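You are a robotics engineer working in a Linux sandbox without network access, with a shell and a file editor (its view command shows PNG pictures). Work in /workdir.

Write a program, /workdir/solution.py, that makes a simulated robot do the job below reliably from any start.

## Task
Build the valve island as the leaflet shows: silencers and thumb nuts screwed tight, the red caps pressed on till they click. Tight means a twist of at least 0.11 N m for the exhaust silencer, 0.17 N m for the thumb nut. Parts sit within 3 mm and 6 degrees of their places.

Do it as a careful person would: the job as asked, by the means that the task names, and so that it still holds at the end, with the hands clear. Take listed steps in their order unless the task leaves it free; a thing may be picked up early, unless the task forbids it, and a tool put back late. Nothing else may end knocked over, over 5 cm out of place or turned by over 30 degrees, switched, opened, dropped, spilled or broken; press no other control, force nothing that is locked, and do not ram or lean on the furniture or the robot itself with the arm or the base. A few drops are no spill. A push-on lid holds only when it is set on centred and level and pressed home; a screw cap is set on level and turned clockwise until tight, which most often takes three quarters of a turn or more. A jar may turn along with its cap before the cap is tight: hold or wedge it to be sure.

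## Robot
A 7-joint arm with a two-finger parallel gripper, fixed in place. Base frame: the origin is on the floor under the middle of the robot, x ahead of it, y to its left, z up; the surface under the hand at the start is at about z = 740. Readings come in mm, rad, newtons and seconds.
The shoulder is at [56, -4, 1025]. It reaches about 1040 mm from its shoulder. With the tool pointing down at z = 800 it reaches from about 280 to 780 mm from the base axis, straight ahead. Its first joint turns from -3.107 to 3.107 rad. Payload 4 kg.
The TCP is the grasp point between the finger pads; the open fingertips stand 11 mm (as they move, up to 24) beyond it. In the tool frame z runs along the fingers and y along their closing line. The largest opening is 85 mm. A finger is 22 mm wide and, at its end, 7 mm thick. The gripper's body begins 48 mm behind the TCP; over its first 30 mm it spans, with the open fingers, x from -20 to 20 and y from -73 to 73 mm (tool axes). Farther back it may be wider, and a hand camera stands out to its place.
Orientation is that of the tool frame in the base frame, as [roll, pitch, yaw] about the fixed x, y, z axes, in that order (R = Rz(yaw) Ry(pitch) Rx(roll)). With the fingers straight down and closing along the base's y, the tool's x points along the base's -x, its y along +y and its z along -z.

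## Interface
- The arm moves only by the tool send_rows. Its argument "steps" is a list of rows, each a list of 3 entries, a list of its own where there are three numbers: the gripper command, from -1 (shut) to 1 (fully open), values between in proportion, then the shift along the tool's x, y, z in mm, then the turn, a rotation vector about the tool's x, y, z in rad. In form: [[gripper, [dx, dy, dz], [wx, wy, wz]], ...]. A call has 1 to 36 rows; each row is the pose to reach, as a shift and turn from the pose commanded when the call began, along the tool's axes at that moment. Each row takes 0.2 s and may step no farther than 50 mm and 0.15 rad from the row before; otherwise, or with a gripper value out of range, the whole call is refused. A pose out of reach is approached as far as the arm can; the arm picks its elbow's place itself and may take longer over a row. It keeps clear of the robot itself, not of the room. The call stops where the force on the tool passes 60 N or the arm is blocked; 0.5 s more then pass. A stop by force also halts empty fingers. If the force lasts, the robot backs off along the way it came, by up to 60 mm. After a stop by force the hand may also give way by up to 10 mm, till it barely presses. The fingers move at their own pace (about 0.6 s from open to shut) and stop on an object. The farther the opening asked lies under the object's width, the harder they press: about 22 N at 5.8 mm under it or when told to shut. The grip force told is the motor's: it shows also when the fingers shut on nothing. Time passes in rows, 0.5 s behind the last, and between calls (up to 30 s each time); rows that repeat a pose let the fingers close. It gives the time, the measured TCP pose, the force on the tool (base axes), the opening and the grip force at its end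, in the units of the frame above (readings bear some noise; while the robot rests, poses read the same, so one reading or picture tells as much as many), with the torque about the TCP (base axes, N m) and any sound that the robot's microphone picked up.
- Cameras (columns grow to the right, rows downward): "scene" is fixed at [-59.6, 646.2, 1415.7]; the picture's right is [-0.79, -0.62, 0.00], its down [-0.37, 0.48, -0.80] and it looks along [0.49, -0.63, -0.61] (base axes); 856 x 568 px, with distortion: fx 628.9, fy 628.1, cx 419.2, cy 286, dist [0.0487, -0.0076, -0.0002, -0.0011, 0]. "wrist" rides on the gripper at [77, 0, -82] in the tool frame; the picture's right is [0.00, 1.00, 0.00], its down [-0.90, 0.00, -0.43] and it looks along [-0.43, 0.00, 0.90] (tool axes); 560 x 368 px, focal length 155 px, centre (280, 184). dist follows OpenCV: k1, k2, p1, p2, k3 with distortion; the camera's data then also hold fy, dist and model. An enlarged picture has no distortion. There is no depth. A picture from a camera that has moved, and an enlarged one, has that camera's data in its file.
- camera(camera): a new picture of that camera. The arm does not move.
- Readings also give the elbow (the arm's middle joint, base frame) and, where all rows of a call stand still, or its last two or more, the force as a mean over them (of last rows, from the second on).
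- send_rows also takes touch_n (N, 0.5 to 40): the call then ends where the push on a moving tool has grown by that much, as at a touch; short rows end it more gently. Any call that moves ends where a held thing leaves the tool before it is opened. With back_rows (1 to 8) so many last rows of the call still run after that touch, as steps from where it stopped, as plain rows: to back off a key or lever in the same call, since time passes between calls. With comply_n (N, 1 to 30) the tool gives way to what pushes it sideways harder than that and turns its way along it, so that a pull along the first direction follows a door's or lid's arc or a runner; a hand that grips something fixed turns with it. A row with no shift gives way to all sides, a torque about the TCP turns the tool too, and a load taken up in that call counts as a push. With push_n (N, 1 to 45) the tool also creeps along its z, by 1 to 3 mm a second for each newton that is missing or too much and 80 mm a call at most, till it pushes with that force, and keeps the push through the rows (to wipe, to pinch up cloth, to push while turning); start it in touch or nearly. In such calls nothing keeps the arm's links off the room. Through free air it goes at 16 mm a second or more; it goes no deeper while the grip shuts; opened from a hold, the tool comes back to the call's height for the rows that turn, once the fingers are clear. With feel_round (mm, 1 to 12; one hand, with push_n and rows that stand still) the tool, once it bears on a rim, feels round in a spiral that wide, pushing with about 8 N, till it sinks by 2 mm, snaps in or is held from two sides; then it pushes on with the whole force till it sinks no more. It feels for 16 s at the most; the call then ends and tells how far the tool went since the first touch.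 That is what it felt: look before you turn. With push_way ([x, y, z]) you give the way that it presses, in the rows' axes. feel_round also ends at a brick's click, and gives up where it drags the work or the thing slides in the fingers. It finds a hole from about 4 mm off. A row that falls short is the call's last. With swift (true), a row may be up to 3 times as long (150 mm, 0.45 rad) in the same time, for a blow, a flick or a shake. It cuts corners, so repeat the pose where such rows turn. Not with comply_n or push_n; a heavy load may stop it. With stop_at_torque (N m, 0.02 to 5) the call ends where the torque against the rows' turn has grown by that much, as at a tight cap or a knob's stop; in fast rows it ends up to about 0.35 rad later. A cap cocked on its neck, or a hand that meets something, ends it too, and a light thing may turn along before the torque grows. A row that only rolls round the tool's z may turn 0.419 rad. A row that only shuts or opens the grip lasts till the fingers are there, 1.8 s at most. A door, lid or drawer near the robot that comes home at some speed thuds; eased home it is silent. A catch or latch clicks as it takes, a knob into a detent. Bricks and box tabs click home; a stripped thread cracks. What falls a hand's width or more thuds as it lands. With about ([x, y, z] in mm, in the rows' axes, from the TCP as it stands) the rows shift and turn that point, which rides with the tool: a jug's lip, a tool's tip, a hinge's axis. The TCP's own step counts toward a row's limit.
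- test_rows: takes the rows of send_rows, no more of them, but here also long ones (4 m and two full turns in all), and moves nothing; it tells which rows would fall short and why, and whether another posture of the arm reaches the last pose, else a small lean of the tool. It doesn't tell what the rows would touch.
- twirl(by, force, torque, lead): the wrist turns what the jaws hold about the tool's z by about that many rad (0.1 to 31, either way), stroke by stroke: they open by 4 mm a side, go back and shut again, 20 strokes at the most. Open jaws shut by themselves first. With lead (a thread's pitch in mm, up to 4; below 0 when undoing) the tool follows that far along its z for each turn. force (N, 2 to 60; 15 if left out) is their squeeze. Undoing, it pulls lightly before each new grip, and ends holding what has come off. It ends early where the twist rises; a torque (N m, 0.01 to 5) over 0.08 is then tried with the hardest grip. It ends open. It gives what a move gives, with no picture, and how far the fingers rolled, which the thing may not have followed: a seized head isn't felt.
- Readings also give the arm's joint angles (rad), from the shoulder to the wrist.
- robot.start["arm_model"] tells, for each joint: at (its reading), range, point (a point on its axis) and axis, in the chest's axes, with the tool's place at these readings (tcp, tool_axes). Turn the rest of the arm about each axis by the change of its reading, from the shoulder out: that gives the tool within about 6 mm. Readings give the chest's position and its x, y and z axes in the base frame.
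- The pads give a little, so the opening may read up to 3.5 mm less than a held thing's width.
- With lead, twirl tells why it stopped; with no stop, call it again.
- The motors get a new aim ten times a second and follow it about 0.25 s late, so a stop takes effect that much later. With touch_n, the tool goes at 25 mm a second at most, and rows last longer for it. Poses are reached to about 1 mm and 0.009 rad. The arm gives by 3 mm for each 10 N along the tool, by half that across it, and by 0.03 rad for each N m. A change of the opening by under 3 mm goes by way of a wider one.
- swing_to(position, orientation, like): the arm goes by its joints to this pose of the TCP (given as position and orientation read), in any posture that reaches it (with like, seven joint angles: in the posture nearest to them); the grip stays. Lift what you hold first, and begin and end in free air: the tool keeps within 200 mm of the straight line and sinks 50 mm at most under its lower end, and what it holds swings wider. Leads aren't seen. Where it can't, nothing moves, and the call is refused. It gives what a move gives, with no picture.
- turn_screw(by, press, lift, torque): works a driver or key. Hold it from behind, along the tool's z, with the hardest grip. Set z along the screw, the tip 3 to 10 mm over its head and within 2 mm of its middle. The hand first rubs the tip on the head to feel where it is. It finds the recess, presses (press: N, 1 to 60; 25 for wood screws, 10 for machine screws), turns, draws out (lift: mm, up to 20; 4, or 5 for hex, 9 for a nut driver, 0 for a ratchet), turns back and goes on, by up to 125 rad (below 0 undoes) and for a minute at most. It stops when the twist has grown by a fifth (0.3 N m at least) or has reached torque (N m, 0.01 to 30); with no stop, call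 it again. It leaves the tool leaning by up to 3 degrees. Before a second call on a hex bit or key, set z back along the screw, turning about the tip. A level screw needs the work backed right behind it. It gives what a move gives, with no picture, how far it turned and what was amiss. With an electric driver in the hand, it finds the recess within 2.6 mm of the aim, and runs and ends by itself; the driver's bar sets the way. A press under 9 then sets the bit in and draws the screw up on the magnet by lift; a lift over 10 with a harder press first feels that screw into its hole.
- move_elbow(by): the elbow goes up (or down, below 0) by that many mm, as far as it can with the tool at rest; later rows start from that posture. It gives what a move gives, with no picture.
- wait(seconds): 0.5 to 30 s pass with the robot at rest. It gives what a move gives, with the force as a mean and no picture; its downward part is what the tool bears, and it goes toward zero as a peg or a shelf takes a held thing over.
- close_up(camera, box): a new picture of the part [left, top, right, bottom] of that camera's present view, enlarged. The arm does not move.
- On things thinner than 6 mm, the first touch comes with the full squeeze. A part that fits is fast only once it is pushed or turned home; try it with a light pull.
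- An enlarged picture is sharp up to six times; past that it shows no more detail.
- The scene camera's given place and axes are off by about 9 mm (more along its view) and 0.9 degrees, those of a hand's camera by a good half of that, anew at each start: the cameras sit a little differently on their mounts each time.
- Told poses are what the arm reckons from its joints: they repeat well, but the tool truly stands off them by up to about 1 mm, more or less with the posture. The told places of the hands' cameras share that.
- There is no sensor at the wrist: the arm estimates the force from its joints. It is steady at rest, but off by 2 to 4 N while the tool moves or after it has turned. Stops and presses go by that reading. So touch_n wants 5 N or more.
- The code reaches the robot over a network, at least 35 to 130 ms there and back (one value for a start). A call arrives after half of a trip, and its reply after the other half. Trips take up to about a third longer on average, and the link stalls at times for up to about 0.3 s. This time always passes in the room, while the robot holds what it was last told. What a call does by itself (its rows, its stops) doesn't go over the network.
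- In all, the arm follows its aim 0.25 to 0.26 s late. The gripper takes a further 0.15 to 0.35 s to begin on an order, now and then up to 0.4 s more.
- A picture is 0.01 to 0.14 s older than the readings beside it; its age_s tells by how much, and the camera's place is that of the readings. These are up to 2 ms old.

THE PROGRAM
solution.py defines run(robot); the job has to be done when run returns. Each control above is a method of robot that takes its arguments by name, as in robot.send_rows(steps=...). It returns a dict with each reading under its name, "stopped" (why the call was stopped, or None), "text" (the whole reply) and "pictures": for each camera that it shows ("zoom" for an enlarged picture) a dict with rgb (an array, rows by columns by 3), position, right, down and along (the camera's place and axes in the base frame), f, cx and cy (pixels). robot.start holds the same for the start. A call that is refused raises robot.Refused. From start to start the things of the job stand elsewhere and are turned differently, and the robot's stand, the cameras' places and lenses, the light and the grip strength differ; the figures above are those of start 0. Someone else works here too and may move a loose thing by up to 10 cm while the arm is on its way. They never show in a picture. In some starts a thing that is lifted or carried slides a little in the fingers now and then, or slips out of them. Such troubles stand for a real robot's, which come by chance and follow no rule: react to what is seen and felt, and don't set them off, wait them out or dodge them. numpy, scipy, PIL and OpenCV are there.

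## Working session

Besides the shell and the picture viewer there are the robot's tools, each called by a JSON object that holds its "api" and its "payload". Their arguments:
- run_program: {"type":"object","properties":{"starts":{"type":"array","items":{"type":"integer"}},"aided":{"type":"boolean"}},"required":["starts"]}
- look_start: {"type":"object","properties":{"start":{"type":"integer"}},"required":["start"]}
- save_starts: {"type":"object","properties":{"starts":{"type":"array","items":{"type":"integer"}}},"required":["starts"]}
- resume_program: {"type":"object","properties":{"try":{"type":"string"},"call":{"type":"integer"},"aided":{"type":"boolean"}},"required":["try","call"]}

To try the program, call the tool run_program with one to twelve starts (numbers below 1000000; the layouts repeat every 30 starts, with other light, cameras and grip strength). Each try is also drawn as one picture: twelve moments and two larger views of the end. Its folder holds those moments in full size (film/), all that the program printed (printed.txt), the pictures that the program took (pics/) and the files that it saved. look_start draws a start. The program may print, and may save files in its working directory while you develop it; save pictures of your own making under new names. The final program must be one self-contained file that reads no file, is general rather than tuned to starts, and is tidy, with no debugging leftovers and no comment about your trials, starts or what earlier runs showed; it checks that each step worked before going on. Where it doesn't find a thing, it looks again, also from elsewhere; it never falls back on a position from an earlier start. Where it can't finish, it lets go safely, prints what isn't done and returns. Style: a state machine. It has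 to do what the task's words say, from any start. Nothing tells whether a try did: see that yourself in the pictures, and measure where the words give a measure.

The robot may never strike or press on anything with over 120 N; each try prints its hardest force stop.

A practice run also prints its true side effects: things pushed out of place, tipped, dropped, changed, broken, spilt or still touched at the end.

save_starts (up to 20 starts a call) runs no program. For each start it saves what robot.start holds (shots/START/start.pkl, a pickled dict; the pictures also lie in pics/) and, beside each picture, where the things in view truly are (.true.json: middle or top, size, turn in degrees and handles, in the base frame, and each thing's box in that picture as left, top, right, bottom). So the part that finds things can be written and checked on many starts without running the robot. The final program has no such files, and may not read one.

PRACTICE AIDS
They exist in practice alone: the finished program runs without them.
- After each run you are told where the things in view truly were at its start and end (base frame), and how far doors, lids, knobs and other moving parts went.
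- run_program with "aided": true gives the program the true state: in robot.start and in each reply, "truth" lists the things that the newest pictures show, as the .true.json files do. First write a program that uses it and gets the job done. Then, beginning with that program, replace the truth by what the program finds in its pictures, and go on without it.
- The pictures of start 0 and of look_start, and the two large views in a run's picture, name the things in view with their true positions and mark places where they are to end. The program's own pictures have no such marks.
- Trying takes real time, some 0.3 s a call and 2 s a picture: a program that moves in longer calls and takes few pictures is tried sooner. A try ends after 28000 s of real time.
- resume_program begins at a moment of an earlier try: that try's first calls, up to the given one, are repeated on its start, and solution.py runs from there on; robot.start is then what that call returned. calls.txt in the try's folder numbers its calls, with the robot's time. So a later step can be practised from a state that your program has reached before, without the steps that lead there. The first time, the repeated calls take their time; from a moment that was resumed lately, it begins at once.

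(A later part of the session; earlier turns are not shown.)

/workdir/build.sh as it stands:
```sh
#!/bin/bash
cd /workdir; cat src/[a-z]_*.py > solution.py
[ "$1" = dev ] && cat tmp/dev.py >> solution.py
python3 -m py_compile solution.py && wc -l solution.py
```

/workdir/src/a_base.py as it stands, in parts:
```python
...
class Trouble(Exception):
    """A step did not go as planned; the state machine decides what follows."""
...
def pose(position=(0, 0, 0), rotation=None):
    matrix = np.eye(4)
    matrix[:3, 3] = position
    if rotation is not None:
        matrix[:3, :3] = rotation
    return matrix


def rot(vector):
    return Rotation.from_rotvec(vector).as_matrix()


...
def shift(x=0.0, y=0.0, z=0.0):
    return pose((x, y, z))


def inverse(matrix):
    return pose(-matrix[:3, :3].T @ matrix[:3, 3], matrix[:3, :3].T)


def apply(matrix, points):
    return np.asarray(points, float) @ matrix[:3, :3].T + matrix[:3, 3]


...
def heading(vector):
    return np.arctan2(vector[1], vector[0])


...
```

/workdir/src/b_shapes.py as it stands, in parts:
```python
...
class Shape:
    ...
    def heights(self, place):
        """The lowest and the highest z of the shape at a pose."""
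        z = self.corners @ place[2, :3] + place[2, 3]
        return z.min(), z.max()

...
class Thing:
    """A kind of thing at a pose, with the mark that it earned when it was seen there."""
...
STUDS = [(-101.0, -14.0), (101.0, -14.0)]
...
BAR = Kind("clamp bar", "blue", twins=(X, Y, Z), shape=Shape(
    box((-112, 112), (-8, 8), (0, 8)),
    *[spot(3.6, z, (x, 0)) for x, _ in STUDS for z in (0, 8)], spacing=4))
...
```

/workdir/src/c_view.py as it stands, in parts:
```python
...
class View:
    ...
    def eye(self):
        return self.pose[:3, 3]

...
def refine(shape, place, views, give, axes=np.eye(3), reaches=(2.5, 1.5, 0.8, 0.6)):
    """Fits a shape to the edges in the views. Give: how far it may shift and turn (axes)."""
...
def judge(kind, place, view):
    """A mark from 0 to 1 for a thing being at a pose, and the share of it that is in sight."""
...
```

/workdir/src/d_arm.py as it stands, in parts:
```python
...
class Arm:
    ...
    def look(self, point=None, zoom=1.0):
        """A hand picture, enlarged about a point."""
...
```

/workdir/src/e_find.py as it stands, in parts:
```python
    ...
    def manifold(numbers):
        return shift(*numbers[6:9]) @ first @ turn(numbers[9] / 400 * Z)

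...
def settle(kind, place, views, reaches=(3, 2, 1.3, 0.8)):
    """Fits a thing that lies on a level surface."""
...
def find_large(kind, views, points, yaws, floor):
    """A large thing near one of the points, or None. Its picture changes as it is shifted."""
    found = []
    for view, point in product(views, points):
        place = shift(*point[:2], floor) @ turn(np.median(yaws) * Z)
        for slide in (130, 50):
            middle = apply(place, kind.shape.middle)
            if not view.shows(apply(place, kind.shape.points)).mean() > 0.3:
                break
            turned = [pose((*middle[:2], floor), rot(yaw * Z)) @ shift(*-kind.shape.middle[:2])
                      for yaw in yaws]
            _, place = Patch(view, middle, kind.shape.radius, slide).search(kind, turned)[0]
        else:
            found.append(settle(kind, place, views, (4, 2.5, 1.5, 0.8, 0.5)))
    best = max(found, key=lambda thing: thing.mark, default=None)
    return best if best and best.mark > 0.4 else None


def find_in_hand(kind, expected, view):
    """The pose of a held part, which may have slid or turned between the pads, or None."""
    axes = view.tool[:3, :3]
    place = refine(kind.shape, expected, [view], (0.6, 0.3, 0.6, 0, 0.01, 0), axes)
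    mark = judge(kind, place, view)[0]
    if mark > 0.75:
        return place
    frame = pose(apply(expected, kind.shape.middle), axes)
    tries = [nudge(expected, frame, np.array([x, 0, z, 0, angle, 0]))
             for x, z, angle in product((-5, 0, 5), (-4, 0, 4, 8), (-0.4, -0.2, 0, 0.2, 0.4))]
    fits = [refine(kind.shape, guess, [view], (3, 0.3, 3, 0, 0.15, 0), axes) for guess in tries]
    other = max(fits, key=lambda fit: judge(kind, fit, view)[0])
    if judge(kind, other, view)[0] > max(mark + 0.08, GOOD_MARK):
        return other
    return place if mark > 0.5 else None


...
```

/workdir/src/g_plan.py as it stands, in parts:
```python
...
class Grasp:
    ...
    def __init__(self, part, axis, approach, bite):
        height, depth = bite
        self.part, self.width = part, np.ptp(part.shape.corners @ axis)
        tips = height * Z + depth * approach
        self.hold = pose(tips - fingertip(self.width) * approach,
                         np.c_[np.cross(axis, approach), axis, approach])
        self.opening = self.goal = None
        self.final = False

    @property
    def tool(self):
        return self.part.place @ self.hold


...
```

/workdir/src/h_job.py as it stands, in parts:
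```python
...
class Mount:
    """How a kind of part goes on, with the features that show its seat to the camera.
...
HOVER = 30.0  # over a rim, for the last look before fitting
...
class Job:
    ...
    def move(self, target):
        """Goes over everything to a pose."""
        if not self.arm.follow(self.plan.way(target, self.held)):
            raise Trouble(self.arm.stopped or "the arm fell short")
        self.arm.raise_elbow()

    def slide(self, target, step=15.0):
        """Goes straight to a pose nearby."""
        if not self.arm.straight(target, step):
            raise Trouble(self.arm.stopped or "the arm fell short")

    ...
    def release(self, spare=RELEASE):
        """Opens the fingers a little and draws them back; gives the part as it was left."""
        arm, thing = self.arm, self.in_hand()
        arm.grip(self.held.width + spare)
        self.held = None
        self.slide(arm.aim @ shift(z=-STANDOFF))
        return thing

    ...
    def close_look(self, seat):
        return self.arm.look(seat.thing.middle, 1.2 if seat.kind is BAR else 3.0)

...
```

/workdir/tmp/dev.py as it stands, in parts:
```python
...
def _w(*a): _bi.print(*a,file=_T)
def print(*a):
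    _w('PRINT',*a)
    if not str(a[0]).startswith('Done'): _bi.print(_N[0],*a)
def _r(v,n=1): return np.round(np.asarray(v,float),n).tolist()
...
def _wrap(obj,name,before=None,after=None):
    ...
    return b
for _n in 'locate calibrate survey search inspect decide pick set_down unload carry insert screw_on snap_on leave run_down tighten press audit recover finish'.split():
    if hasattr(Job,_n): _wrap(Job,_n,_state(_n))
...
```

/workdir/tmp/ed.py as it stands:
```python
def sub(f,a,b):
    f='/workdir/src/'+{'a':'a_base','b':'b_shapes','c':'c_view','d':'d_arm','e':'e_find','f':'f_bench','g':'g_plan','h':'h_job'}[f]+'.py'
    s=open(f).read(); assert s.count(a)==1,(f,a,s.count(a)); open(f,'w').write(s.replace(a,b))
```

```bash
cd /workdir; cat src/h_job.py
```

```text
# ---------------------------------------------------------------- the leaflet


class Mount:
    """How a kind of part goes on, with the features that show its seat to the camera.

    Level is the seat's height on the manifold. Rim and entered are heights of the part's foot
    above the seat: where it stands if it misses the hole, and under which it is surely in."""

    def __init__(self, level, rim, entered, *features, pitch=0.0, torque=0.0):
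        self.level, self.rim, self.entered = level, rim, entered
        self.pitch, self.torque = pitch, torque
        self.features = Kind("seat", None, Shape(*features, spacing=1), loose=False)


def pin(radius, height, chamfer, at=(0, 0)):
    return lathe((radius, 0), (radius, height - chamfer), (radius - chamfer, height), at=at)


POCKET = Mount(0.0, 6.0, 2.0, *[spot(4.4, 0, (0, y)) for y in (-14, 0, 14)])
MOUNTS = {
    SILENCER: Mount(-8.4, 8.4, 6.4, spot(6, 8.4), pitch=1.34, torque=0.17),
    GREEN: POCKET, ORANGE: POCKET, BLOCK: POCKET,
    BAR: Mount(28.0, 16.0, 3.0, *[pin(3, 16, 0.7, (x, 0)) for x, _ in STUDS]),
    NUT: Mount(36.0, 8.0, 7.2, pin(3, 8, 0.7), pitch=1.0, torque=0.23),
    COIL: Mount(28.0, 34.0, 3.0, pin(4.5, 34, 1.1)),
    CAP: Mount(52.6, 9.4, 11.0, pin(4.5, 9.4, 1.1))}


class Seat:
    """A place on the manifold for one part."""

    def __init__(self, kind, where, x, y):
        self.kind, self.mount, self.name = kind, MOUNTS[kind], f"{kind.name} {where}"
        self.local = shift(x, y, self.mount.level)
        self.thing = None


def leaflet():
    """The seats in the leaflet's order."""
    seats = [Seat(SILENCER, f"in port {n + 1}", *at) for n, at in enumerate(PORTS)]
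    seats += [Seat(kind, f"in pocket {n + 1}", POCKETS[n], 0)
              for kind, n in ((GREEN, 0), (GREEN, 3), (ORANGE, 1), (ORANGE, 4), (BLOCK, 2))]
    seats += [Seat(BAR, "on the studs", 0, STUDS[0][1])]
    seats += [Seat(NUT, f"on stud {n + 1}", *at) for n, at in enumerate(STUDS)]
    return seats + [Seat(kind, f"on valve {n + 1}", POCKETS[n], STEM[1])
                    for kind in (COIL, CAP) for n in (0, 1, 3, 4)]


# ---------------------------------------------------------------- the state machine

BENCH_HEIGHT = 740.0
STANDOFF = 55.0  # from a part, for the last look before taking it
HOVER = 30.0  # over a rim, for the last look before fitting
NUT_GAP = 0.6  # left under a nut till both are on, so that the bar stays level
MOST_STATES = 150  # for one item of the agenda
MOST_TROUBLES = 8


class Job:
    """The state machine. Each state is a method that returns the next one, or None at the end."""

    def __init__(self, robot):
        self.robot, self.arm = robot, Arm(robot)
        self.bench = self.plan = None
        self.seats, self.agenda = leaflet(), []
        for seat in self.seats:
            self.agenda += self.items_for(seat)
        self.seat = self.part = self.grasp = self.held = self.lost_near = None
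        self.states = self.troubles = self.searches = self.audits = 0
        self.surveyed = False

    def items_for(self, seat):
        """The (state, seat) items that put a part on and make it fast."""
        items = [(self.fetch, seat)]
        if seat.kind is SILENCER:
            items.append((self.tighten, seat))
        elif seat.kind is NUT:
            items.append((self.run_down, seat))
            first, second = (other for other in self.seats if other.kind is NUT)
            if seat is second or second.thing:
                items += [(self.tighten, nut) for nut in (first, second, first)]
        return items

    def run(self):
        state = self.locate
        while state:
            self.states += 1
            try:
                state = state()
            except (Trouble, self.robot.Refused) as trouble:
                print(f"{state.__name__}: {trouble}")
                self.troubles += 1
                state = None if state == self.finish else self.recover
            if state and (self.troubles > MOST_TROUBLES or self.states > MOST_STATES):
                state = self.finish
        for state, seat in self.agenda:
            print(f"Not done: {state.__name__.replace('_', ' ')} the {seat.name}")

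    # helpers

    def move(self, target):
        """Goes over everything to a pose."""
        if not self.arm.follow(self.plan.way(target, self.held)):
            raise Trouble(self.arm.stopped or "the arm fell short")
        self.arm.raise_elbow()

    def slide(self, target, step=15.0):
        """Goes straight to a pose nearby."""
        if not self.arm.straight(target, step):
            raise Trouble(self.arm.stopped or "the arm fell short")

    def lower(self, target, step=2.0):
        """Goes straight toward a pose till something is touched."""
        self.arm.straight(target, step, touch_n=7)
        if self.held and not self.holding():
            raise Trouble("the part has left the fingers")

    def holding(self):
        return abs(self.arm.gap - self.held.width) < 3.5

    def in_hand(self):
        return Thing(self.held.part.kind, self.arm.tool @ inverse(self.held.hold))

    def place_of(self, seat):
        return self.bench.manifold.place @ seat.local

    def study(self, point, reach, zoom):
        """Takes a picture and brings what is known about a point up to date."""
        view = self.arm.look(point, zoom)
        self.bench.update(view.behind([self.in_hand()] if self.held else []), point, reach)
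        return view

    def done(self):
        """Strikes the present item off the agenda."""
        state, seat = self.agenda.pop(0)
        print(f"Done: {state.__name__.replace('_', ' ')} the {seat.name}")
        self.states = self.troubles = self.searches = 0
        return self.choose

    # getting to know the bench

    def locate(self):
        """Spots the manifold in a wide picture; after a failure it looks from elsewhere."""
        arm = self.arm
        if self.troubles:
            azimuth = 0.35 * (self.troubles // 2) * (-1) ** self.troubles
            x, y, _ = arm.shoulder + 450 * rot(azimuth * Z)[:, 0]
            arm.follow(arm.swing(arm.aim, pointing_down((x, y, BENCH_HEIGHT + 340), azimuth)))
        middle = np.array([400, 0, BENCH_HEIGHT + MANIFOLD_HEIGHT])
        mark, place = spot_manifold(arm.look(), middle, 800, np.radians(np.arange(0, 180, 4)), 2.5)
        if mark < 0.2:
            raise Trouble("the manifold is not in sight")
        if place[:3, 1] @ arm.outward(place[:3, 3]) < 0:
            place = place @ turn(np.pi * Z)
        self.bench = Bench(place)
        self.plan = Planner(arm, self.bench)
        return self.calibrate

    def calibrate(self):
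        """Looks at the manifold from several sides to learn its pose and the camera's."""
        arm, guess = self.arm, self.bench.frame
        middle, views = guess[:3, 3], []
        for quarter, ahead, aside, height in ((0, 55, 0, 270), (0, 120, 0, 200), (1, 40, 70, 200),
                                              (1, 40, -70, 200), (2, -30, 0, 210)):
            yaw = heading(guess[:, 0]) + quarter * np.pi / 2
            self.move(self.plan.sight(middle + rot(yaw * Z) @ (ahead, aside, height), middle, yaw))
            views.append(arm.look(middle, 2.0))
        traces = [trace for trace in (trace_rings(view, guess) for view in views) if trace]
        if len(traces) < 4:
            raise Trouble("the manifold's pockets do not show")
        correction, place, misfit = calibrate(traces)
        if misfit > 1.5:
            raise Trouble("the views of the manifold disagree")
        arm.correction, arm.tint = correction, arm.tint * colour_cast(views[0])
        for view in views:
            view.pose = view.told @ correction
        self.bench.frame, self.bench.manifold.place = place, facing_front(place, views)
        return self.survey

    def survey(self):
        """Looks over the whole bench from high up."""
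        bench, wide, close = self.bench, [], []
        yaw = heading(bench.frame[:, 1])
        for x, (y, eye) in product((380, 0, -400), ((-20, 55), (280, 120))):
            self.move(self.plan.sight(bench.at(x, eye, 400), bench.at(x, y), yaw))
            wide.append(self.arm.look())
            close.append((self.arm.look(bench.at(x, y), 2.2), bench.at(x, y)))
        bench.find_scenery(wide)
        for view, point in close:
            bench.discover(view, point, 380)
        self.surveyed, self.states, self.troubles = True, 0, 0
        return self.choose

    def search(self):
        """Looks closely at one more part of the bench, first where a part was lost."""
        bench, around = self.bench, self.lost_near
        points = [bench.at(x, y) for x in range(-500, 520, 200) for y in (-120, 70, 260)]
        if around is not None:
            points = [np.r_[around[:2], bench.level]] * 2 + sorted(
                points, key=lambda point: norm(point - around))
        point = points[self.searches % len(points)]
        side = (self.searches + self.searches // len(points)) % 2 * 2 - 1
        self.searches += 1
        if self.searches > 3 * len(points):
            return self.finish
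        self.move(self.plan.above(point, 290, heading(self.arm.outward(point)) + side * 1.2))
        bench.find_scenery([self.arm.look()])
        self.study(point, 240, 1.7)
        return self.choose

    # taking a part

    def choose(self):
        if not self.agenda:
            return self.audit
        state, self.seat = self.agenda[0]
        return state

    def fetch(self):
        """Chooses a loose part for the present seat."""
        parts, goal = self.bench.parts(self.seat.kind), self.place_of(self.seat)[:3, 3]
        if not parts:
            return self.search
        self.part = min(parts, key=lambda part: norm(part.middle - goal) + 400 * (not part.upright))
        return self.inspect

    def refind(self):
        """Takes the part of the chosen kind that is nearest now; gives how far off it is."""
        before = self.part.middle
        parts = self.bench.parts(self.part.kind)
        if not parts:
            self.lost_near, self.searches = before, 0
            return np.inf
        self.part = min(parts, key=lambda part: norm(part.middle - before))
        return norm(self.part.middle - before)

    def inspect(self):
        """Looks at the chosen part and its neighbours from above; twice if it is not plain."""
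        point = self.part.middle
        height, zoom = (260, 1.6) if self.part.kind is BAR else (210, 1.8)
        self.move(self.plan.above(point, height))
        first = self.study(point, 150, zoom)
        if self.refind() > 40:
            return self.choose
        if not self.part.upright or self.part.mark < 0.75:
            yaw = heading(self.arm.outward(point)) + np.pi / 2
            self.move(self.plan.sight(point + rot(yaw * Z) @ (120, 0, 170), point, yaw))
            self.bench.check(self.part, [self.arm.look(point, 1.5 * zoom), first], afresh=True)
            if self.refind() > 40:
                return self.choose
        return self.decide

    def decide(self):
        """Plans a grasp that fits the part, or else one that puts it or a neighbour better."""
        part = self.part
        wanted = part.kind is self.seat.kind
        self.grasp = (wanted and self.plan.direct(part, self.place_of(self.seat))
                      or self.plan.restage(part))
        neighbours = sorted((other for other in self.bench.loose if other.kind in PARTS
                             and other is not part and norm(other.middle - part.middle) < 110),
                            key=lambda other: norm(other.middle - part.middle))
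        for other in neighbours:
            if not self.grasp:
                self.part, self.grasp = other, self.plan.restage(other)
        if not self.grasp:
            raise Trouble(f"no way to take the {part.kind.name}")
        return self.pick

    def pick(self):
        """Looks once more from close by, then takes the part."""
        arm, grasp, part = self.arm, self.grasp, self.part
        arm.opening = grasp.opening
        self.move(grasp.tool @ shift(z=-STANDOFF))
        self.study(part.middle, 70, 1.2 if part.kind is BAR else 2.4)
        if self.refind() > 4:
            return self.choose
        if self.part is not part or self.plan.pick_cost(grasp) == np.inf:
            return self.decide
        arm.opening = grasp.opening
        self.slide(grasp.tool @ shift(z=-STANDOFF + 8))
        self.lower(grasp.tool, 5.0)
        if norm(arm.tool[:3, 3] - grasp.tool[:3, 3]) > 2.5:
            raise Trouble("the fingers met something on the way to the part")
        arm.grip(0.0)
        if abs(arm.gap - grasp.width) > 3.5:
            raise Trouble(f"the fingers shut to {arm.gap} mm, not on the {part.kind.name}")
        x, _, z = (inverse(grasp.tool) @ arm.tool)[:3, 3]
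        grasp.hold = grasp.hold @ shift(x, 0, z)
        self.bench.loose.remove(part)
        self.held = grasp
        return self.carry if grasp.final else self.set_down

    def gauge(self, view):
        """Measures how the part sits in the fingers; gives how far it has slid and turned."""
        held = self.held
        expected = view.tool @ inverse(held.hold)
        place = find_in_hand(held.part.kind, expected, view)
        if place is None:
            raise Trouble("the part does not show in the fingers")
        held.hold = inverse(place) @ view.tool
        middle = held.part.shape.middle
        return (view.tool[:3, :3].T @ (apply(place, middle) - apply(expected, middle)),
                norm(rotvec(place @ inverse(expected))))

    def release(self, spare=RELEASE):
        """Opens the fingers a little and draws them back; gives the part as it was left."""
        arm, thing = self.arm, self.in_hand()
        arm.grip(self.held.width + spare)
        self.held = None
        self.slide(arm.aim @ shift(z=-STANDOFF))
        return thing

    def set_down(self):
        """Sets the held part down on open bench."""
        held = self.held
        self.move(shift(z=HOVER) @ held.goal @ held.hold)
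        slid, turned = self.gauge(self.study(held.goal[:3, 3], 90, 1.6))
        if turned > 0.1 or norm(slid) > 2 or not self.plan.free(held, held.goal, 6):
            return self.unload
        self.slide(shift(z=6) @ held.goal @ held.hold)
        self.lower(shift(z=-2.5) @ held.goal @ held.hold)
        self.part = self.release(14)
        self.bench.loose.append(self.part)
        return self.inspect if self.part.kind is self.seat.kind else self.choose

    def unload(self):
        """Chooses where to set down a part that cannot go where it was meant to."""
        held = self.held
        held.part.place = self.arm.tool @ inverse(held.hold)
        _, held.goal = self.plan.lay_down(held, self.plan.free_spots(held.part))
        if held.goal is None:
            raise Trouble("no place to set the part down")
        held.final = False
        return self.set_down

    # fitting it

    def carry(self):
        """Brings the part over its seat, and measures both in one picture."""
        held, mount = self.held, self.seat.mount
        self.move(shift(z=mount.rim + HOVER) @ held.goal @ held.hold)
        middle = (self.in_hand().middle + held.goal[:3, 3]) / 2
        view = self.arm.look(middle, 1.4 if self.seat.kind is BAR else 3.0)
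        slid, turned = self.gauge(view)
        x, _, _ = inverse(held.hold)[:3, 3]
        tilt = np.arccos(min(-held.hold[2, 2], 1.0))
        if tilt > 0.15 or (mount.pitch and (tilt > 0.04 or abs(x) > 1.2)):
            return self.unload
        held.goal = self.sight_seat(view, held.goal)
        if self.plan.crowding(held.goal @ held.hold, (held.width + RELEASE,)) == np.inf:
            return self.unload
        return self.insert

    def sight_seat(self, view, goal):
        """The goal, moved to where the seat's features show in a view."""
        seat, expected = self.seat, self.place_of(self.seat)
        features = seat.mount.features
        views = [view.behind([self.in_hand()] + [
            thing for thing in self.bench.fitted
            if norm(thing.middle[:2] - expected[:2, 3]) > 20 and thing.kind is not BAR])]
        spin = 0.004 * (seat.kind is BAR)
        place = refine(features.shape, expected, views, (0.7, 0.7, 0, 0, 0, spin))
        if judge(features, place, views[0])[0] < 0.4 or norm((place - expected)[:3, 3]) > 3:
            raise Trouble(f"the seat of the {seat.name} does not show")
        return pose(place[:3, 3], (place @ inverse(expected) @ goal)[:3, :3])

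    def height(self):
        """How high the held part's foot is above its seat."""
        return self.in_hand().place[2, 3] - self.held.goal[2, 3]

    def insert(self):
        """Lowers the part till it bears, feeling round for the hole if it stands on the rim."""
        arm, held, mount = self.arm, self.held, self.seat.mount
        seated = held.goal @ held.hold
        self.slide(shift(z=mount.rim + 4) @ seated)
        self.lower(shift(z=-2.5) @ seated)
        if self.height() > mount.entered:
            arm.push(8, feel_round=2)
            if not self.holding():
                raise Trouble("the part has left the fingers")
        if self.height() > mount.entered:
            self.slide(shift(z=HOVER) @ arm.tool)
            self.troubles += 0.5
            return self.carry
        return self.screw_on if mount.pitch else self.snap_on if held.part.kind is CAP else self.leave

    def screw_on(self):
        """Gives the part its first turns."""
        self.arm.push(6)
        self.arm.twirl(3 * np.pi, lead=self.seat.mount.pitch, torque=self.seat.mount.torque)
        return self.leave

    def snap_on(self):
        """Presses the held cap till it clicks."""
        arm = self.arm
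        for force in (12, 18, 24):
            arm.push(force)
            if arm.clicked:
                return self.leave
        self.agenda.insert(1, (self.press, self.seat))
        return self.leave

    def leave(self):
        """Lets go of the part on its seat and checks that it is there."""
        seat = self.seat
        self.arm.ease()
        left = self.release()
        seat.thing = Thing(seat.kind, pose(self.grasp.goal[:3, 3], self.place_of(seat)[:3, :3])
                           @ shift(z=max(left.place[2, 3] - self.grasp.goal[2, 3], 0)))
        self.bench.fitted.append(seat.thing)
        self.confirm(seat, [self.close_look(seat)], seat.mount.entered + 1)
        return self.done()

    def close_look(self, seat):
        return self.arm.look(seat.thing.middle, 1.2 if seat.kind is BAR else 3.0)

    def confirm(self, seat, views, highest):
        """Checks that a part is on its seat, no higher than it may be; gives its height."""
        thing, expected = seat.thing, self.place_of(seat)
        seen = find_seated(thing, self.bench.screened(views, thing.middle, but=thing))
        off = (inverse(expected) @ seen.place)[:3, 3]
        if seen.mark > 0.45 and norm(off[:2]) < 2.5 and seen.place[2, 2] > 0.997 and off[2] < highest:
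            thing.place = seen.place
            return off[2]
        self.bench.fitted.remove(thing)
        self.bench.loose += [seen] if seen.mark > GOOD_MARK else []
        seat.thing, self.lost_near = None, thing.middle
        self.agenda = self.items_for(seat) + [item for item in self.agenda if item[1] is not seat]
        raise Trouble(f"the {seat.name} is not in its place")

    # making it fast

    def over_seat(self, spin=0.0):
        """The tool pose that grips the round part on the present seat."""
        seat = self.seat
        grasp = Grasp(seat.thing, Y, -Z, BITES[seat.kind][0])
        point = seat.thing.place[:3, 3]
        return pointing_down(point + grasp.hold[2, 3] * Z, heading(self.arm.outward(point)) + spin)

    def measure(self):
        """The height of the part on the present seat, seen from two opposite sides."""
        views = []
        for spin in sorted((-np.pi / 2, np.pi / 2), key=lambda spin: abs(spin - self.arm.joints[6])):
            self.move(self.over_seat(spin) @ shift(z=-STANDOFF))
            views.append(self.close_look(self.seat))
        return self.confirm(self.seat, views, self.seat.mount.rim)

    def screw(self, angle):
        """Turns the part on the present seat; True if it became tight."""
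        arm, seat = self.arm, self.seat
        arm.opening = 2 * seat.kind.shape.half[0] + 11
        tool = self.over_seat(np.pi / 2)
        self.move(tool @ shift(z=-STANDOFF))
        self.slide(tool @ shift(z=-25))
        self.lower(tool, 5.0)
        if norm(arm.tool[:3, 3] - tool[:3, 3]) > 2.5:
            raise Trouble("the fingers met something on the way to the part")
        twist = arm.twirl(angle, lead=seat.mount.pitch, torque=seat.mount.torque)
        self.slide(arm.aim @ shift(z=-STANDOFF))
        return twist >= seat.mount.torque - 0.04

    def run_down(self):
        """Turns a nut down till it nearly meets the bar."""
        way = self.measure() - NUT_GAP
        if way < 0.5:
            return self.done()
        self.screw(min(way / self.seat.mount.pitch * 2 * np.pi, 15))
        return self.run_down

    def tighten(self):
        """Turns a part till the twist is reached with the part down on its seat."""
        tight = self.screw(15)
        if self.measure() < 1.5 and tight:
            return self.done()
        if tight:
            raise Trouble(f"the {self.seat.name} jams above its seat")
        return self.tighten

    def press(self):
        """Presses a cap that has not clicked with the shut fingers."""
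        arm, seat = self.arm, self.seat
        top = seat.thing.place[:3, 3] + (2 * CAP.shape.half[2] + fingertip(0)) * Z
        tool = pointing_down(top, heading(self.bench.frame[:, 0]))
        arm.opening = 0.0
        self.move(shift(z=15) @ tool)
        self.lower(shift(z=-5) @ tool)
        arm.push(32, rows=12)
        self.slide(shift(z=STANDOFF) @ arm.tool)
        arm.grip(30.0)
        self.confirm(seat, [self.close_look(seat)], 1.5)
        return self.done()

    # the end, and troubles

    def audit(self):
        """Looks over the finished island."""
        return self.finish

    def recover(self):
        """Frees the hand after a trouble and goes on from what is then seen."""
        arm = self.arm
        if not self.surveyed:
            return self.locate
        if self.held and self.holding():
            arm.straight(shift(z=HOVER) @ arm.tool)
            return self.unload
        if self.held:
            self.lost_near, self.held, self.searches = arm.tool[:3, 3], None, 0
        arm.grip(min(max(arm.opening, arm.gap + 10), FULL_GAP))
        arm.straight(arm.tool @ shift(z=-STANDOFF))
        return self.choose

    def finish(self):
        """Lets go of anything held and takes the hand clear."""
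        arm = self.arm
        if self.held and self.holding():
            arm.straight(shift(z=-200) @ arm.aim, 5.0, touch_n=7)
            arm.grip(self.held.width + RELEASE)
        rise = max(BENCH_HEIGHT + 250 - arm.aim[2, 3], 0)
        arm.straight(shift(z=rise) @ arm.aim)


def run(robot):
    Job(robot).run()
```

```bash
cd /workdir; ls runs | tail -30; cut -c1-190 runs/011_start0/trace.txt | sed -n 1,135p
```

```text
002_start0
003_start0
004_start0
005_start0
006_start0
007_start0
008_start0
009_start1
009_start2
009_start3
009_start4
010_start0
010_start10
010_start11
010_start12
010_start13
010_start14
010_start15
010_start5
010_start6
010_start7
010_start8
010_start9
011_start0
011_start2
locate [] cpu 1 
   #1 camera 
calibrate [] cpu 2 
   #2 t4 send_ 12  [-22.8, 0.0, 189.4] gap 85.1 F [2.6, -0.4, -1.5] j3 -0.40 j7 -1.44
   #3 t5 move_ 0 {'by': 200} [-22.3, 0.0, 189.3] gap 85.1 F [2.3, -0.7, -1.6] j3 -0.40 j7 -1.44
   #4 close_up [125, 42, 436, 247]
   #5 t7 send_ 3  [21.4, -0.2, 150.6] gap 85.1 F [2.6, 0.9, -2.0] j3 -0.44 j7 -1.06
   #6 t8 move_ 0 {'by': 200} [20.7, -0.0, 149.7] gap 85.1 F [2.5, 0.2, -2.2] j3 -0.27 j7 -0.97
   #7 close_up [124, 43, 436, 247]
   #8 t11 send_ 13  [-39.8, -35.7, 123.6] gap 85.1 F [2.6, -0.4, -2.8] j3 -0.43 j7 -0.46
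   #9 t13 move_ 0 {'by': 200} [-39.4, -36.0, 123.9] gap 85.1 F [1.8, -0.3, -3.1] j3 -0.08 j7 -0.30
   #10 close_up [125, 42, 436, 247]
   #11 t14 send_ 5  [39.4, -36.2, 124.6] gap 85.1 F [4.4, 0.5, -3.0] j3 -0.38 j7 0.56
   #12 t16 move_ 0 {'by': 200} [39.1, -36.3, 124.7] gap 85.1 F [5.1, 0.1, -3.7] j3 -0.15 j7 0.68
   #13 close_up [125, 42, 436, 246]
   #14 t19 send_ 12  [75.7, 0.0, 108.8] gap 85.1 F [2.8, -0.2, -2.7] j3 -0.56 j7 2.06
   #15 t20 move_ 0 {'by': 200} [75.4, -0.3, 108.7] gap 85.1 F [2.9, -0.6, -3.1] j3 -0.20 j7 2.28
   #16 close_up [125, 43, 436, 247]
  CAL 4 [2.7, 0.6, -9.5] [-0.003, 0.006, 0.007] misfit 0.23
survey [] cpu 4 
   #17 t25 send_ 12  [380.1, -21.5, 286.5] gap 85.1 F [2.9, 0.5, -2.9] j3 0.28 j7 0.99
   #18 camera 
   #19 close_up [151, 61, 405, 228]
   #20 t27 send_ 5  [380.6, 99.3, 260.1] gap 85.1 F [4.4, -0.5, -3.4] j3 0.09 j7 1.16
   #21 camera 
   #22 close_up [150, 61, 405, 228]
   #23 t30 send_ 11  [-0.8, -21.1, 287.1] gap 85.1 F [4.2, 0.2, -2.8] j3 0.13 j7 0.32
   #24 camera 
   #25 close_up [151, 62, 405, 229]
   #26 t32 send_ 5  [0.6, 99.8, 259.1] gap 85.1 F [4.0, 0.2, -4.0] j3 0.06 j7 0.59
   #27 camera 
   #28 close_up [150, 61, 405, 228]
   #29 t34 send_ 10  [-399.7, -20.4, 287.5] gap 85.1 F [3.8, 0.7, -2.9] j3 -0.07 j7 -0.67
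   #30 camera 
   #31 close_up [151, 62, 405, 230]
   #32 t36 send_ 5  [-400.3, 100.0, 258.7] gap 85.1 F [3.7, 0.5, -2.5] j3 0.09 j7 -0.97
   #33 camera 
   #34 close_up [151, 61, 405, 228]
  BENCH [465.7, -112.3, 770.6] tray 0.83 [-319.0, 15.0, -31.0]; bin 0.55 [-475.0, 236.0, -31.0]; leaflet 0.45 [61.0, 232.0, -31.0]; bar rest 1.00 [297.0, 44.0, -31.0]; blanking block 0.81 [3
inspect [silencer in port 1] cpu 27 silencer 0.85 [-28.0, -115.0, -31.0]
   #35 t62 send_ 13  [-37.5, -148.9, 119.0] gap 85.1 F [4.0, 0.1, -3.3] j3 0.21 j7 0.07
   #36 close_up [121, 44, 432, 248]
decide [silencer in port 1] cpu 28 silencer 0.81 [-28.0, -115.0, -31.0]
  GRASP final True open 35 tilt 0 goal [-140.0, 8.0, -8.0] up 1.0
pick [silencer in port 1] cpu 28 silencer 0.81 [-28.0, -115.0, -31.0]
   #37 t65 send_ 2  [-28.3, -115.4, 60.5] gap 35.7 F [3.3, 1.1, -2.8] j3 0.20 j7 0.20
   #38 close_up [161, 110, 394, 263]
   #39 t66 send_ 1  [-28.1, -114.9, 52.3] gap 35.7 F [2.9, 0.8, -1.7] j3 0.19 j7 0.21
   #40 t68 send_ 10 {'touch_n': 7} [-28.4, -114.8, 4.9] gap 35.7 F [1.0, -1.1, 0.3] j3 0.12 j7 0.26
   #41 t70 send_ 1  [-28.4, -114.7, 6.1] gap 21.3 F [0.7, -1.2, 0.1] j3 0.12 j7 0.25
carry [silencer in port 1] cpu 29 
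   #42 t73 send_ 15  [-139.7, 8.2, 67.2] gap 21.3 F [-0.1, -0.8, -0.9] j3 0.06 j7 0.23
   #43 close_up [183, 136, 370, 259]
  GAUGE silencer [-0.73, -0.24, 1.81] 0.010 mark 0.91
  SEAT silencer [-0.04, 0.07]
insert [silencer in port 1] cpu 29 
   #44 t74 send_ 2  [-139.8, 8.3, 42.7] gap 21.3 F [0.5, -0.4, -0.8] j3 0.05 j7 0.24
   #45 t76 send_ 8 {'touch_n': 7} [-140.0, 8.8, 36.5] gap 21.3 F [-0.4, -0.3, -1.1] j3 0.04 j7 0.24 stopped: stopped in row 7: the force on the tool changed by as much as was aske
  HEIGHT silencer 6.0 off [-0.03, -0.12]
  HEIGHT silencer 6.0 off [-0.03, -0.12]
screw_on [silencer in port 1] cpu 29 
   #46 t78 send_ 8 {'push_n': 6} [-139.8, 8.9, 33.6] gap 21.3 F [-1.9, 0.1, 4.5] j3 0.04 j7 0.24
   #47 t113 twirl 0 {'by': 9.42, 'lead': 1.34, 'torque': 0.17} [-139.7, 7.2, 32.1] gap 32.7 F [-3.5, 0.8, 0.3] j3 0.83 j7 -2.22 fingers rolled: 9.425
leave [silencer in port 1] cpu 29 
   #48 t115 send_ 1  [-139.7, 7.2, 32.1] gap 30.8 F [-3.4, 1.0, 0.3] j3 0.83 j7 -2.22
   #49 t116 send_ 4  [-139.8, 7.1, 87.7] gap 30.8 F [-2.8, 0.3, 1.1] j3 0.93 j7 -2.32
   #50 close_up [184, 124, 371, 247]
  SEATED silencer 1 0.86 [0.41, 0.1, 1.17] tilt 0.1
PRINT Done: fetch the silencer in port 1
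tighten [silencer in port 1] cpu 29 
   #51 t121 send_ 21  [-139.9, 7.4, 85.7] gap 33.4 F [0.4, -0.7, -0.9] j3 0.13 j7 0.02
   #52 t124 send_ 12  [-139.3, 7.5, 83.8] gap 33.4 F [-2.3, -0.2, -0.8] j3 -0.31 j7 1.37
   #53 t125 send_ 2  [-139.5, 7.9, 54.0] gap 33.4 F [-1.3, 0.1, 1.0] j3 -0.28 j7 1.34
   #54 t126 send_ 5 {'touch_n': 7} [-139.6, 7.7, 28.6] gap 33.4 F [-0.1, -0.5, -0.3] j3 -0.26 j7 1.32
   #55 t170 twirl 0 {'by': 15.0, 'lead': 1.34, 'torque': 0.17} [-139.5, 8.0, 28.7] gap 33.4 F [0.7, -0.2, -0.7] j3 0.30 j7 -0.51 stopped: the twist at the wrist rose to the torque asked for 
   #56 t172 send_ 4  [-138.6, 7.6, 83.7] gap 33.4 F [1.4, -1.3, -2.5] j3 0.34 j7 -0.56
   #57 t173 send_ 6  [-139.8, 8.2, 83.8] gap 33.4 F [0.5, -0.6, -0.4] j3 0.55 j7 -1.19
   #58 t174 move_ 0 {'by': 200} [-139.9, 8.4, 84.2] gap 33.4 F [0.7, -1.0, -0.3] j3 0.40 j7 -1.29
   #59 close_up [184, 125, 370, 248]
   #60 t179 send_ 21  [-139.6, 8.6, 84.2] gap 33.4 F [0.7, -0.9, -0.9] j3 -0.38 j7 1.04
   #61 t180 send_ 2  [-139.9, 8.6, 83.8] gap 33.4 F [0.1, -0.3, -1.3] j3 -0.46 j7 1.25
   #62 t181 move_ 0 {'by': 200} [-140.0, 8.3, 84.5] gap 33.4 F [0.9, -0.1, -2.1] j3 -0.32 j7 1.34
   #63 close_up [183, 125, 370, 248]
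  SEATED silencer 2 0.84 [0.21, -0.29, 0.38] tilt 0.1
PRINT Done: tighten the silencer in port 1
inspect [silencer in port 2] cpu 29 silencer 0.82 [130.0, 153.0, -31.0]
   #64 t185 send_ 15  [116.1, 121.4, 118.8] gap 33.4 F [2.0, 0.1, -1.5] j3 0.25 j7 0.13
   #65 close_up [122, 43, 433, 247]
decide [silencer in port 2] cpu 30 silencer 0.81 [130.0, 154.0, -31.0]
  GRASP final True open 35 tilt 0 goal [140.0, 8.0, -8.0] up 1.0
pick [silencer in port 2] cpu 30 silencer 0.81 [130.0, 154.0, -31.0]
   #66 t188 send_ 4  [130.5, 154.2, 61.2] gap 35.7 F [1.8, 0.4, -1.3] j3 0.26 j7 0.04
   #67 close_up [160, 111, 393, 264]
   #68 t188 send_ 1  [130.1, 153.8, 52.7] gap 35.7 F [1.6, -0.4, -0.4] j3 0.26 j7 0.03
   #69 t191 send_ 10 {'touch_n': 7} [129.9, 154.2, 5.5] gap 35.7 F [-1.2, -0.4, -0.6] j3 0.25 j7 0.04
   #70 t192 send_ 1  [129.9, 154.3, 5.5] gap 21.7 F [-1.1, -0.4, -0.5] j3 0.25 j7 0.04
carry [silencer in port 2] cpu 30 
   #71 t195 send_ 11  [140.2, 7.9, 66.6] gap 21.7 F [0.0, -0.1, -0.7] j3 0.24 j7 0.21
   #72 close_up [183, 137, 370, 260]
  GAUGE silencer [-0.31, -0.12, 0.46] 0.000 mark 0.95
  SEAT silencer [-0.09, 0.02]
insert [silencer in port 2] cpu 30 
   #73 t196 send_ 2  [140.0, 8.4, 41.3] gap 21.7 F [-0.2, -0.3, -1.3] j3 0.23 j7 0.22
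   #74 t198 send_ 8 {'touch_n': 7} [140.5, 8.3, 34.6] gap 21.7 F [-0.8, 0.7, 0.0] j3 0.23 j7 0.22 stopped: stopped in row 6: the force on the tool changed by as much as was aske
  HEIGHT silencer 6.0 off [0.14, -0.16]
  HEIGHT silencer 6.0 off [0.14, -0.16]
screw_on [silencer in port 2] cpu 30 
   #75 t200 send_ 8 {'push_n': 6} [140.5, 8.3, 31.3] gap 21.7 F [-1.8, 1.4, 4.2] j3 0.23 j7 0.22
   #76 t235 twirl 0 {'by': 9.42, 'lead': 1.34, 'torque': 0.17} [140.2, 8.4, 30.1] gap 32.7 F [-4.9, 0.7, 0.6] j3 0.93 j7 -2.41 fingers rolled: 9.425
leave [silencer in port 2] cpu 30 
   #77 t236 send_ 1  [140.2, 8.3, 30.1] gap 30.4 F [-4.7, 0.8, 0.6] j3 0.93 j7 -2.41
   #78 t238 send_ 4  [139.2, 8.1, 86.0] gap 30.4 F [-4.6, 0.4, 0.9] j3 1.00 j7 -2.48
   #79 close_up [183, 124, 370, 247]
  SEATED silencer 1 0.81 [0.13, 0.66, 1.75] tilt 0.4
PRINT Done: fetch the silencer in port 2
tighten [silencer in port 2] cpu 30 
   #80 t243 send_ 21  [139.9, 9.1, 85.1] gap 33.4 F [0.1, 0.6, -1.2] j3 0.24 j7 -0.06
   #81 t246 send_ 13  [140.2, 8.7, 84.3] gap 33.4 F [-0.4, -0.1, -0.6] j3 -0.25 j7 1.41
   #82 t247 send_ 2  [140.7, 9.0, 54.4] gap 33.4 F [-0.4, -0.4, -0.8] j3 -0.24 j7 1.40
   #83 t248 send_ 5 {'touch_n': 7} [139.9, 8.6, 29.9] gap 33.4 F [0.9, 1.1, -0.4] j3 -0.23 j7 1.38
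   #84 t291 twirl 0 {'by': 15.0, 'lead': 1.34, 'torque': 0.17} [139.9, 8.3, 28.5] gap 32.7 F [-0.7, 0.5, 0.9] j3 0.26 j7 -0.20 stopped: the twist at the wrist rose to the torque asked for fi
   #85 t292 send_ 4  [140.6, 9.1, 84.0] gap 32.7 F [-0.2, 1.0, -1.2] j3 0.28 j7 -0.22
   #86 t295 send_ 9  [139.8, 8.4, 84.3] gap 32.7 F [-1.7, 1.3, 0.5] j3 0.59 j7 -1.18
   #87 t297 move_ 0 {'by': 200} [139.9, 8.5, 84.5] gap 32.7 F [-1.4, 1.0, 0.5] j3 0.08 j7 -1.51
   #88 close_up [183, 125, 370, 248]
   #89 t301 send_ 21  [140.2, 8.3, 84.7] gap 32.7 F [0.5, 1.0, 1.1] j3 -0.69 j7 0.84
   #90 t302 send_ 2  [140.3, 8.6, 85.0] gap 32.7 F [-0.6, 1.3, 0.8] j3 -0.75 j7 1.07
   #91 t305 move_ 0 {'by': 200} [140.3, 8.7, 85.1] gap 32.7 F [-0.1, 1.1, 0.1] j3 0.03 j7 1.58
   #92 close_up [183, 125, 370, 248]
  SEATED silencer 2 0.84 [-0.0, 0.23, -0.17] tilt 0.1
PRINT Done: tighten the silencer in port 2
inspect [green valve in pocket 1] cpu 31 green valve 0.82 [-177.0, -180.0, -31.0]
   #93 t308 send_ 11  [-167.6, -213.0, 129.6] gap 32.7 F [0.8, -0.1, 0.8] j3 0.01 j7 0.01
   #94 close_up [122, 44, 433, 248]
decide [green valve in pocket 1] cpu 32 green valve 0.80 [-176.0, -179.0, -31.0]
```

View /workdir/start0/pics/000_scene.png

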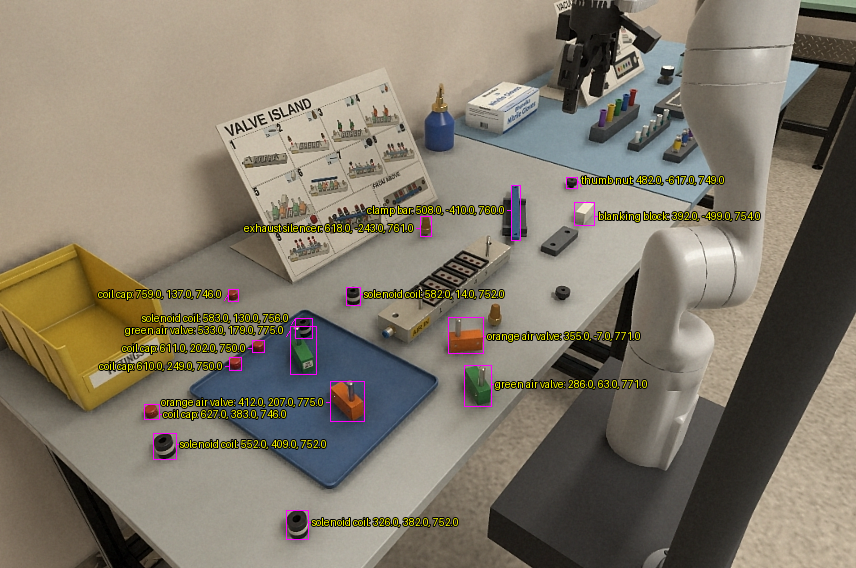

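```bash
cd /workdir; cat > tmp/e1.py <<'EOF'
exec(open('tmp/ed.py').read())
# bar is held beside the studs for the look
sub('h','''    above the seat: where it stands if it misses the hole, and under which it is surely in."""

    def __init__(self, level, rim, entered, *features, pitch=0.0, torque=0.0):
        self.level, self.rim, self.entered = level, rim, entered
        self.pitch, self.torque = pitch, torque
''','''    above the seat: where it stands if it misses the hole, and under which it is surely in.
    A part that would hide its seat from the camera is first held aside."""

    def __init__(self, level, rim, entered, *features, pitch=0.0, torque=0.0, aside=0.0):
        self.level, self.rim, self.entered = level, rim, entered
        self.pitch, self.torque, self.aside = pitch, torque, aside
''')
sub('h','''(x, 0)) for x, _ in STUDS]),''','''(x, 0)) for x, _ in STUDS], aside=-16.0),''')
sub('h','''        self.move(shift(z=mount.rim + HOVER) @ held.goal @ held.hold)
''','''        over = (mount.rim + HOVER) * Z + mount.aside * self.bench.manifold.place[:3, 1]
        self.move(pose(over) @ held.goal @ held.hold)
''')
sub('h','''        self.slide(shift(z=mount.rim + 4) @ seated)
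''','''        self.slide(shift(z=mount.rim + 14) @ seated)
        self.slide(shift(z=mount.rim + 4) @ seated)
''')
sub('h','Mount(-8.4, 8.4, 6.4,','Mount(-8.4, 8.4, 7.0,')
# last look, and the reference for the gauge
sub('h','''        arm.grip(0.0)
        if abs(arm.gap - grasp.width) > 3.5:
            raise Trouble(f"the fingers shut to {arm.gap} mm, not on the {part.kind.name}")
        x, _, z = (inverse(grasp.tool) @ arm.tool)[:3, 3]
        grasp.hold = grasp.hold @ shift(x, 0, z)
        self.bench.loose.remove(part)
        self.held = grasp
        return self.carry if grasp.final else self.set_down
''','''        return self.grip

    def grip(self):
        """Shuts the fingers if the part is still between them, and notes how it sits there."""
        arm, grasp, part = self.arm, self.grasp, self.part
        if settle(part.kind, part.place, [self.close_look(part)], (1.3, 0.8)).mark < 0.5:
            raise Trouble(f"the {part.kind.name} is not between the fingers")
        arm.grip(0.0)
        if abs(arm.gap - grasp.width) > 3.5:
            raise Trouble(f"the fingers shut to {arm.gap} mm, not on the {part.kind.name}")
        view = self.close_look(part)
        x, _, z = (inverse(grasp.tool) @ view.tool)[:3, 3]
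        place = view.tool @ inverse(grasp.hold @ shift(x, 0, z))
        level = rot(heading(view.tool[:3, 1]) * Z)
        place = refine(part.shape, place, [view], (0, 1, 0, 0, 0, 0), level, (1.5, 0.8, 0.6))
        grasp.hold = inverse(place) @ view.tool
        grasp.seeming = inverse(place) @ fit_in_hand(part.shape, place, view)
        self.bench.loose.remove(part)
        self.held = grasp
        return self.carry if grasp.final else self.set_down
''')
sub('g','''        self.opening = self.goal = None
''','''        self.opening = self.goal = None
        self.seeming = np.eye(4)  # where the camera sees the held part, against where it is
''')
sub('h','''        place = find_in_hand(held.part.kind, expected, view)
        if place is None:
            raise Trouble("the part does not show in the fingers")
''','''        place = find_in_hand(held.part.kind, expected @ held.seeming, view)
        if place is None:
            raise Trouble("the part does not show in the fingers")
        place = place @ inverse(held.seeming)
''')
sub('e','''def find_in_hand(kind, expected, view):
    """The pose of a held part, which may have slid or turned between the pads, or None."""
    axes = view.tool[:3, :3]
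    place = refine(kind.shape, expected, [view], (0.6, 0.3, 0.6, 0, 0.01, 0), axes)
''','''def fit_in_hand(shape, place, view):
    """Fits a held part that is very nearly at a pose."""
    return refine(shape, place, [view], (0.6, 0.3, 0.6, 0, 0.01, 0), view.tool[:3, :3],
                  (1.0, 0.7, 0.6))


def find_in_hand(kind, expected, view):
    """The pose of a held part, which may have slid or turned between the pads, or None."""
    axes = view.tool[:3, :3]
    place = fit_in_hand(kind.shape, expected, view)
''')
sub('e','''    other = max(fits, key=lambda fit: judge(kind, fit, view)[0])
''','''    other = fit_in_hand(kind.shape, max(fits, key=lambda fit: judge(kind, fit, view)[0]), view)
''')
sub('h','''    def close_look(self, seat):
        return self.arm.look(seat.thing.middle, 1.2 if seat.kind is BAR else 3.0)

''','')
sub('h','''    def study(self, point, reach, zoom):''','''    def close_look(self, thing):
        return self.arm.look(thing.middle, 1.0 if thing.kind is BAR else 3.0)

    def study(self, point, reach, zoom):''')
s=open('src/h_job.py').read()
s=s.replace('self.close_look(seat)','self.close_look(seat.thing)').replace('self.close_look(self.seat)','self.close_look(self.seat.thing)')
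open('src/h_job.py','w').write(s)
sub('h','''        self.part = self.release(14)
        self.bench.loose.append(self.part)
''','''        self.release(14)
        fall = held.part.shape.heights(held.goal)[0] - self.bench.level
        self.part = Thing(held.part.kind, shift(z=-fall) @ held.goal)
        self.bench.loose.append(self.part)
''')
sub('h','''        for state, seat in self.agenda:
            print(f"Not done: {state.__name__.replace('_', ' ')} the {seat.name}")
''','''        if self.agenda:
            print("Not done:", ", ".join(dict.fromkeys(seat.name for _, seat in self.agenda)))
''')
sub('e','best.mark > 0.4 else','best.mark > 0.33 else')
EOF
python3 tmp/e1.py
python3 - <<'EOF'
s=open('/workdir/tmp/dev.py').read()
s=s.replace("decide pick set_down","decide pick grip set_down")
s=s.replace("def run(robot):","""_wrap(Job,'grip',after=lambda o,J:_w('  SEEMING',J.part.kind.name,_r(J.held.hold[:3,:3].T@(apply(J.held.seeming,J.part.shape.middle)-J.part.shape.middle),2),'hold',_r(J.held.hold[:3,3],2)))
def run(robot):""")
s=s.replace("if not str(a[0]).startswith('Done'): _bi.print(_N[0],*a)","if not str(a[0]).startswith('Done'): _bi.print(_N[0],' '.join(map(str,a))[:70])")
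open('/workdir/tmp/dev.py','w').write(s)
EOF
./build.sh dev; grep -n "SEAT\b\|GAUGE\|HEIGHT\|SEATED\|PRINT" runs/011_start0/trace.txt | cut -c1-110 | sed -n 18,70p
```

```text
1966 solution.py
151:  GAUGE green valve [-0.87, -0.08, 1.14] 0.003 mark 0.95
171:  GAUGE green valve [-0.44, -0.31, 0.72] 0.016 mark 0.92
172:  SEAT green valve [0.42, 0.08]
176:  HEIGHT green valve -0.9 off [0.09, 0.8]
177:  HEIGHT green valve -0.9 off [0.09, 0.8]
183:  SEATED green valve 1 0.89 [0.8, 0.22, -0.63] tilt 0.5
184:PRINT Done: fetch the green valve in pocket 1
200:  GAUGE green valve [-0.52, -0.52, -1.11] 0.046 mark 0.73
201:  SEAT green valve [-0.07, -0.07]
205:  HEIGHT green valve 1.4 off [-1.58, -0.14]
206:  HEIGHT green valve 1.4 off [-1.58, -0.14]
211:  SEATED green valve 1 0.90 [0.15, -0.15, -0.58] tilt 0.5
212:PRINT Done: fetch the green valve in pocket 4
228:  GAUGE orange valve [-0.51, -0.28, 0.88] 0.016 mark 0.88
229:  SEAT orange valve [0.37, 0.1]
233:  HEIGHT orange valve -0.9 off [0.1, 0.28]
234:  HEIGHT orange valve -0.9 off [0.1, 0.28]
240:  SEATED orange valve 1 0.89 [0.52, 0.2, -0.56] tilt 0.2
241:PRINT Done: fetch the orange valve in pocket 2
259:  GAUGE orange valve [-1.28, -0.3, 1.17] 0.007 mark 0.87
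260:  SEAT orange valve [0.42, 0.38]
264:  HEIGHT orange valve -1.1 off [-0.99, 0.22]
265:  HEIGHT orange valve -1.1 off [-0.99, 0.22]
271:  SEATED orange valve 1 0.90 [0.21, 0.04, -0.59] tilt 0.2
272:PRINT Done: fetch the orange valve in pocket 5
287:  GAUGE blanking block [-0.98, 0.09, 1.23] 0.025 mark 0.79
288:  SEAT blanking block [0.12, 0.08]
292:  HEIGHT blanking block -1.1 off [-0.65, -0.5]
293:  HEIGHT blanking block -1.1 off [-0.65, -0.5]
298:  SEATED blanking block 1 0.80 [0.63, -0.17, -0.28] tilt 0.2
299:PRINT Done: fetch the blanking block in pocket 3
314:  GAUGE clamp bar [-0.08, -0.05, 0.32] 0.003 mark 0.91
315:PRINT carry: the seat of the clamp bar on the studs does not show
322:  GAUGE clamp bar [-0.01, -0.14, 0.67] 0.005 mark 0.89
338:PRINT pick: the fingers shut to 0.0 mm, not on the clamp bar
359:  GAUGE clamp bar [0.52, 0.01, 0.07] 0.005 mark 0.90
360:PRINT carry: the seat of the clamp bar on the studs does not show
367:  GAUGE clamp bar [-0.0, -0.14, 0.25] 0.005 mark 0.97
386:  GAUGE clamp bar [-0.08, -0.11, 0.14] 0.004 mark 0.90
387:PRINT carry: the seat of the clamp bar on the studs does not show
394:  GAUGE clamp bar [-0.0, -0.13, 0.33] 0.003 mark 0.99
413:  GAUGE clamp bar [-0.0, -0.21, 0.18] 0.001 mark 0.99
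432:  GAUGE clamp bar [0.19, -0.28, 0.16] 0.002 mark 0.99
451:  GAUGE clamp bar [0.39, -0.25, 0.1] 0.000 mark 0.99
470:  GAUGE clamp bar [-0.07, -0.34, 0.08] 0.002 mark 0.98
489:  GAUGE clamp bar [0.0, -0.33, 0.11] 0.000 mark 0.99
508:  GAUGE clamp bar [0.1, -0.3, -0.04] 0.001 mark 0.99
527:  GAUGE clamp bar [0.16, -0.31, -0.19] 0.003 mark 1.00
546:  GAUGE clamp bar [-0.0, -0.4, -0.01] 0.003 mark 0.99
565:  GAUGE clamp bar [-0.0, -0.23, 0.14] 0.004 mark 0.98
584:  GAUGE clamp bar [-0.0, -0.25, 0.0] 0.001 mark 0.99
603:  GAUGE clamp bar [-0.0, -0.29, 0.07] 0.000 mark 1.00
622:  GAUGE clamp bar [-0.08, -0.33, 0.01] 0.001 mark 0.99
```

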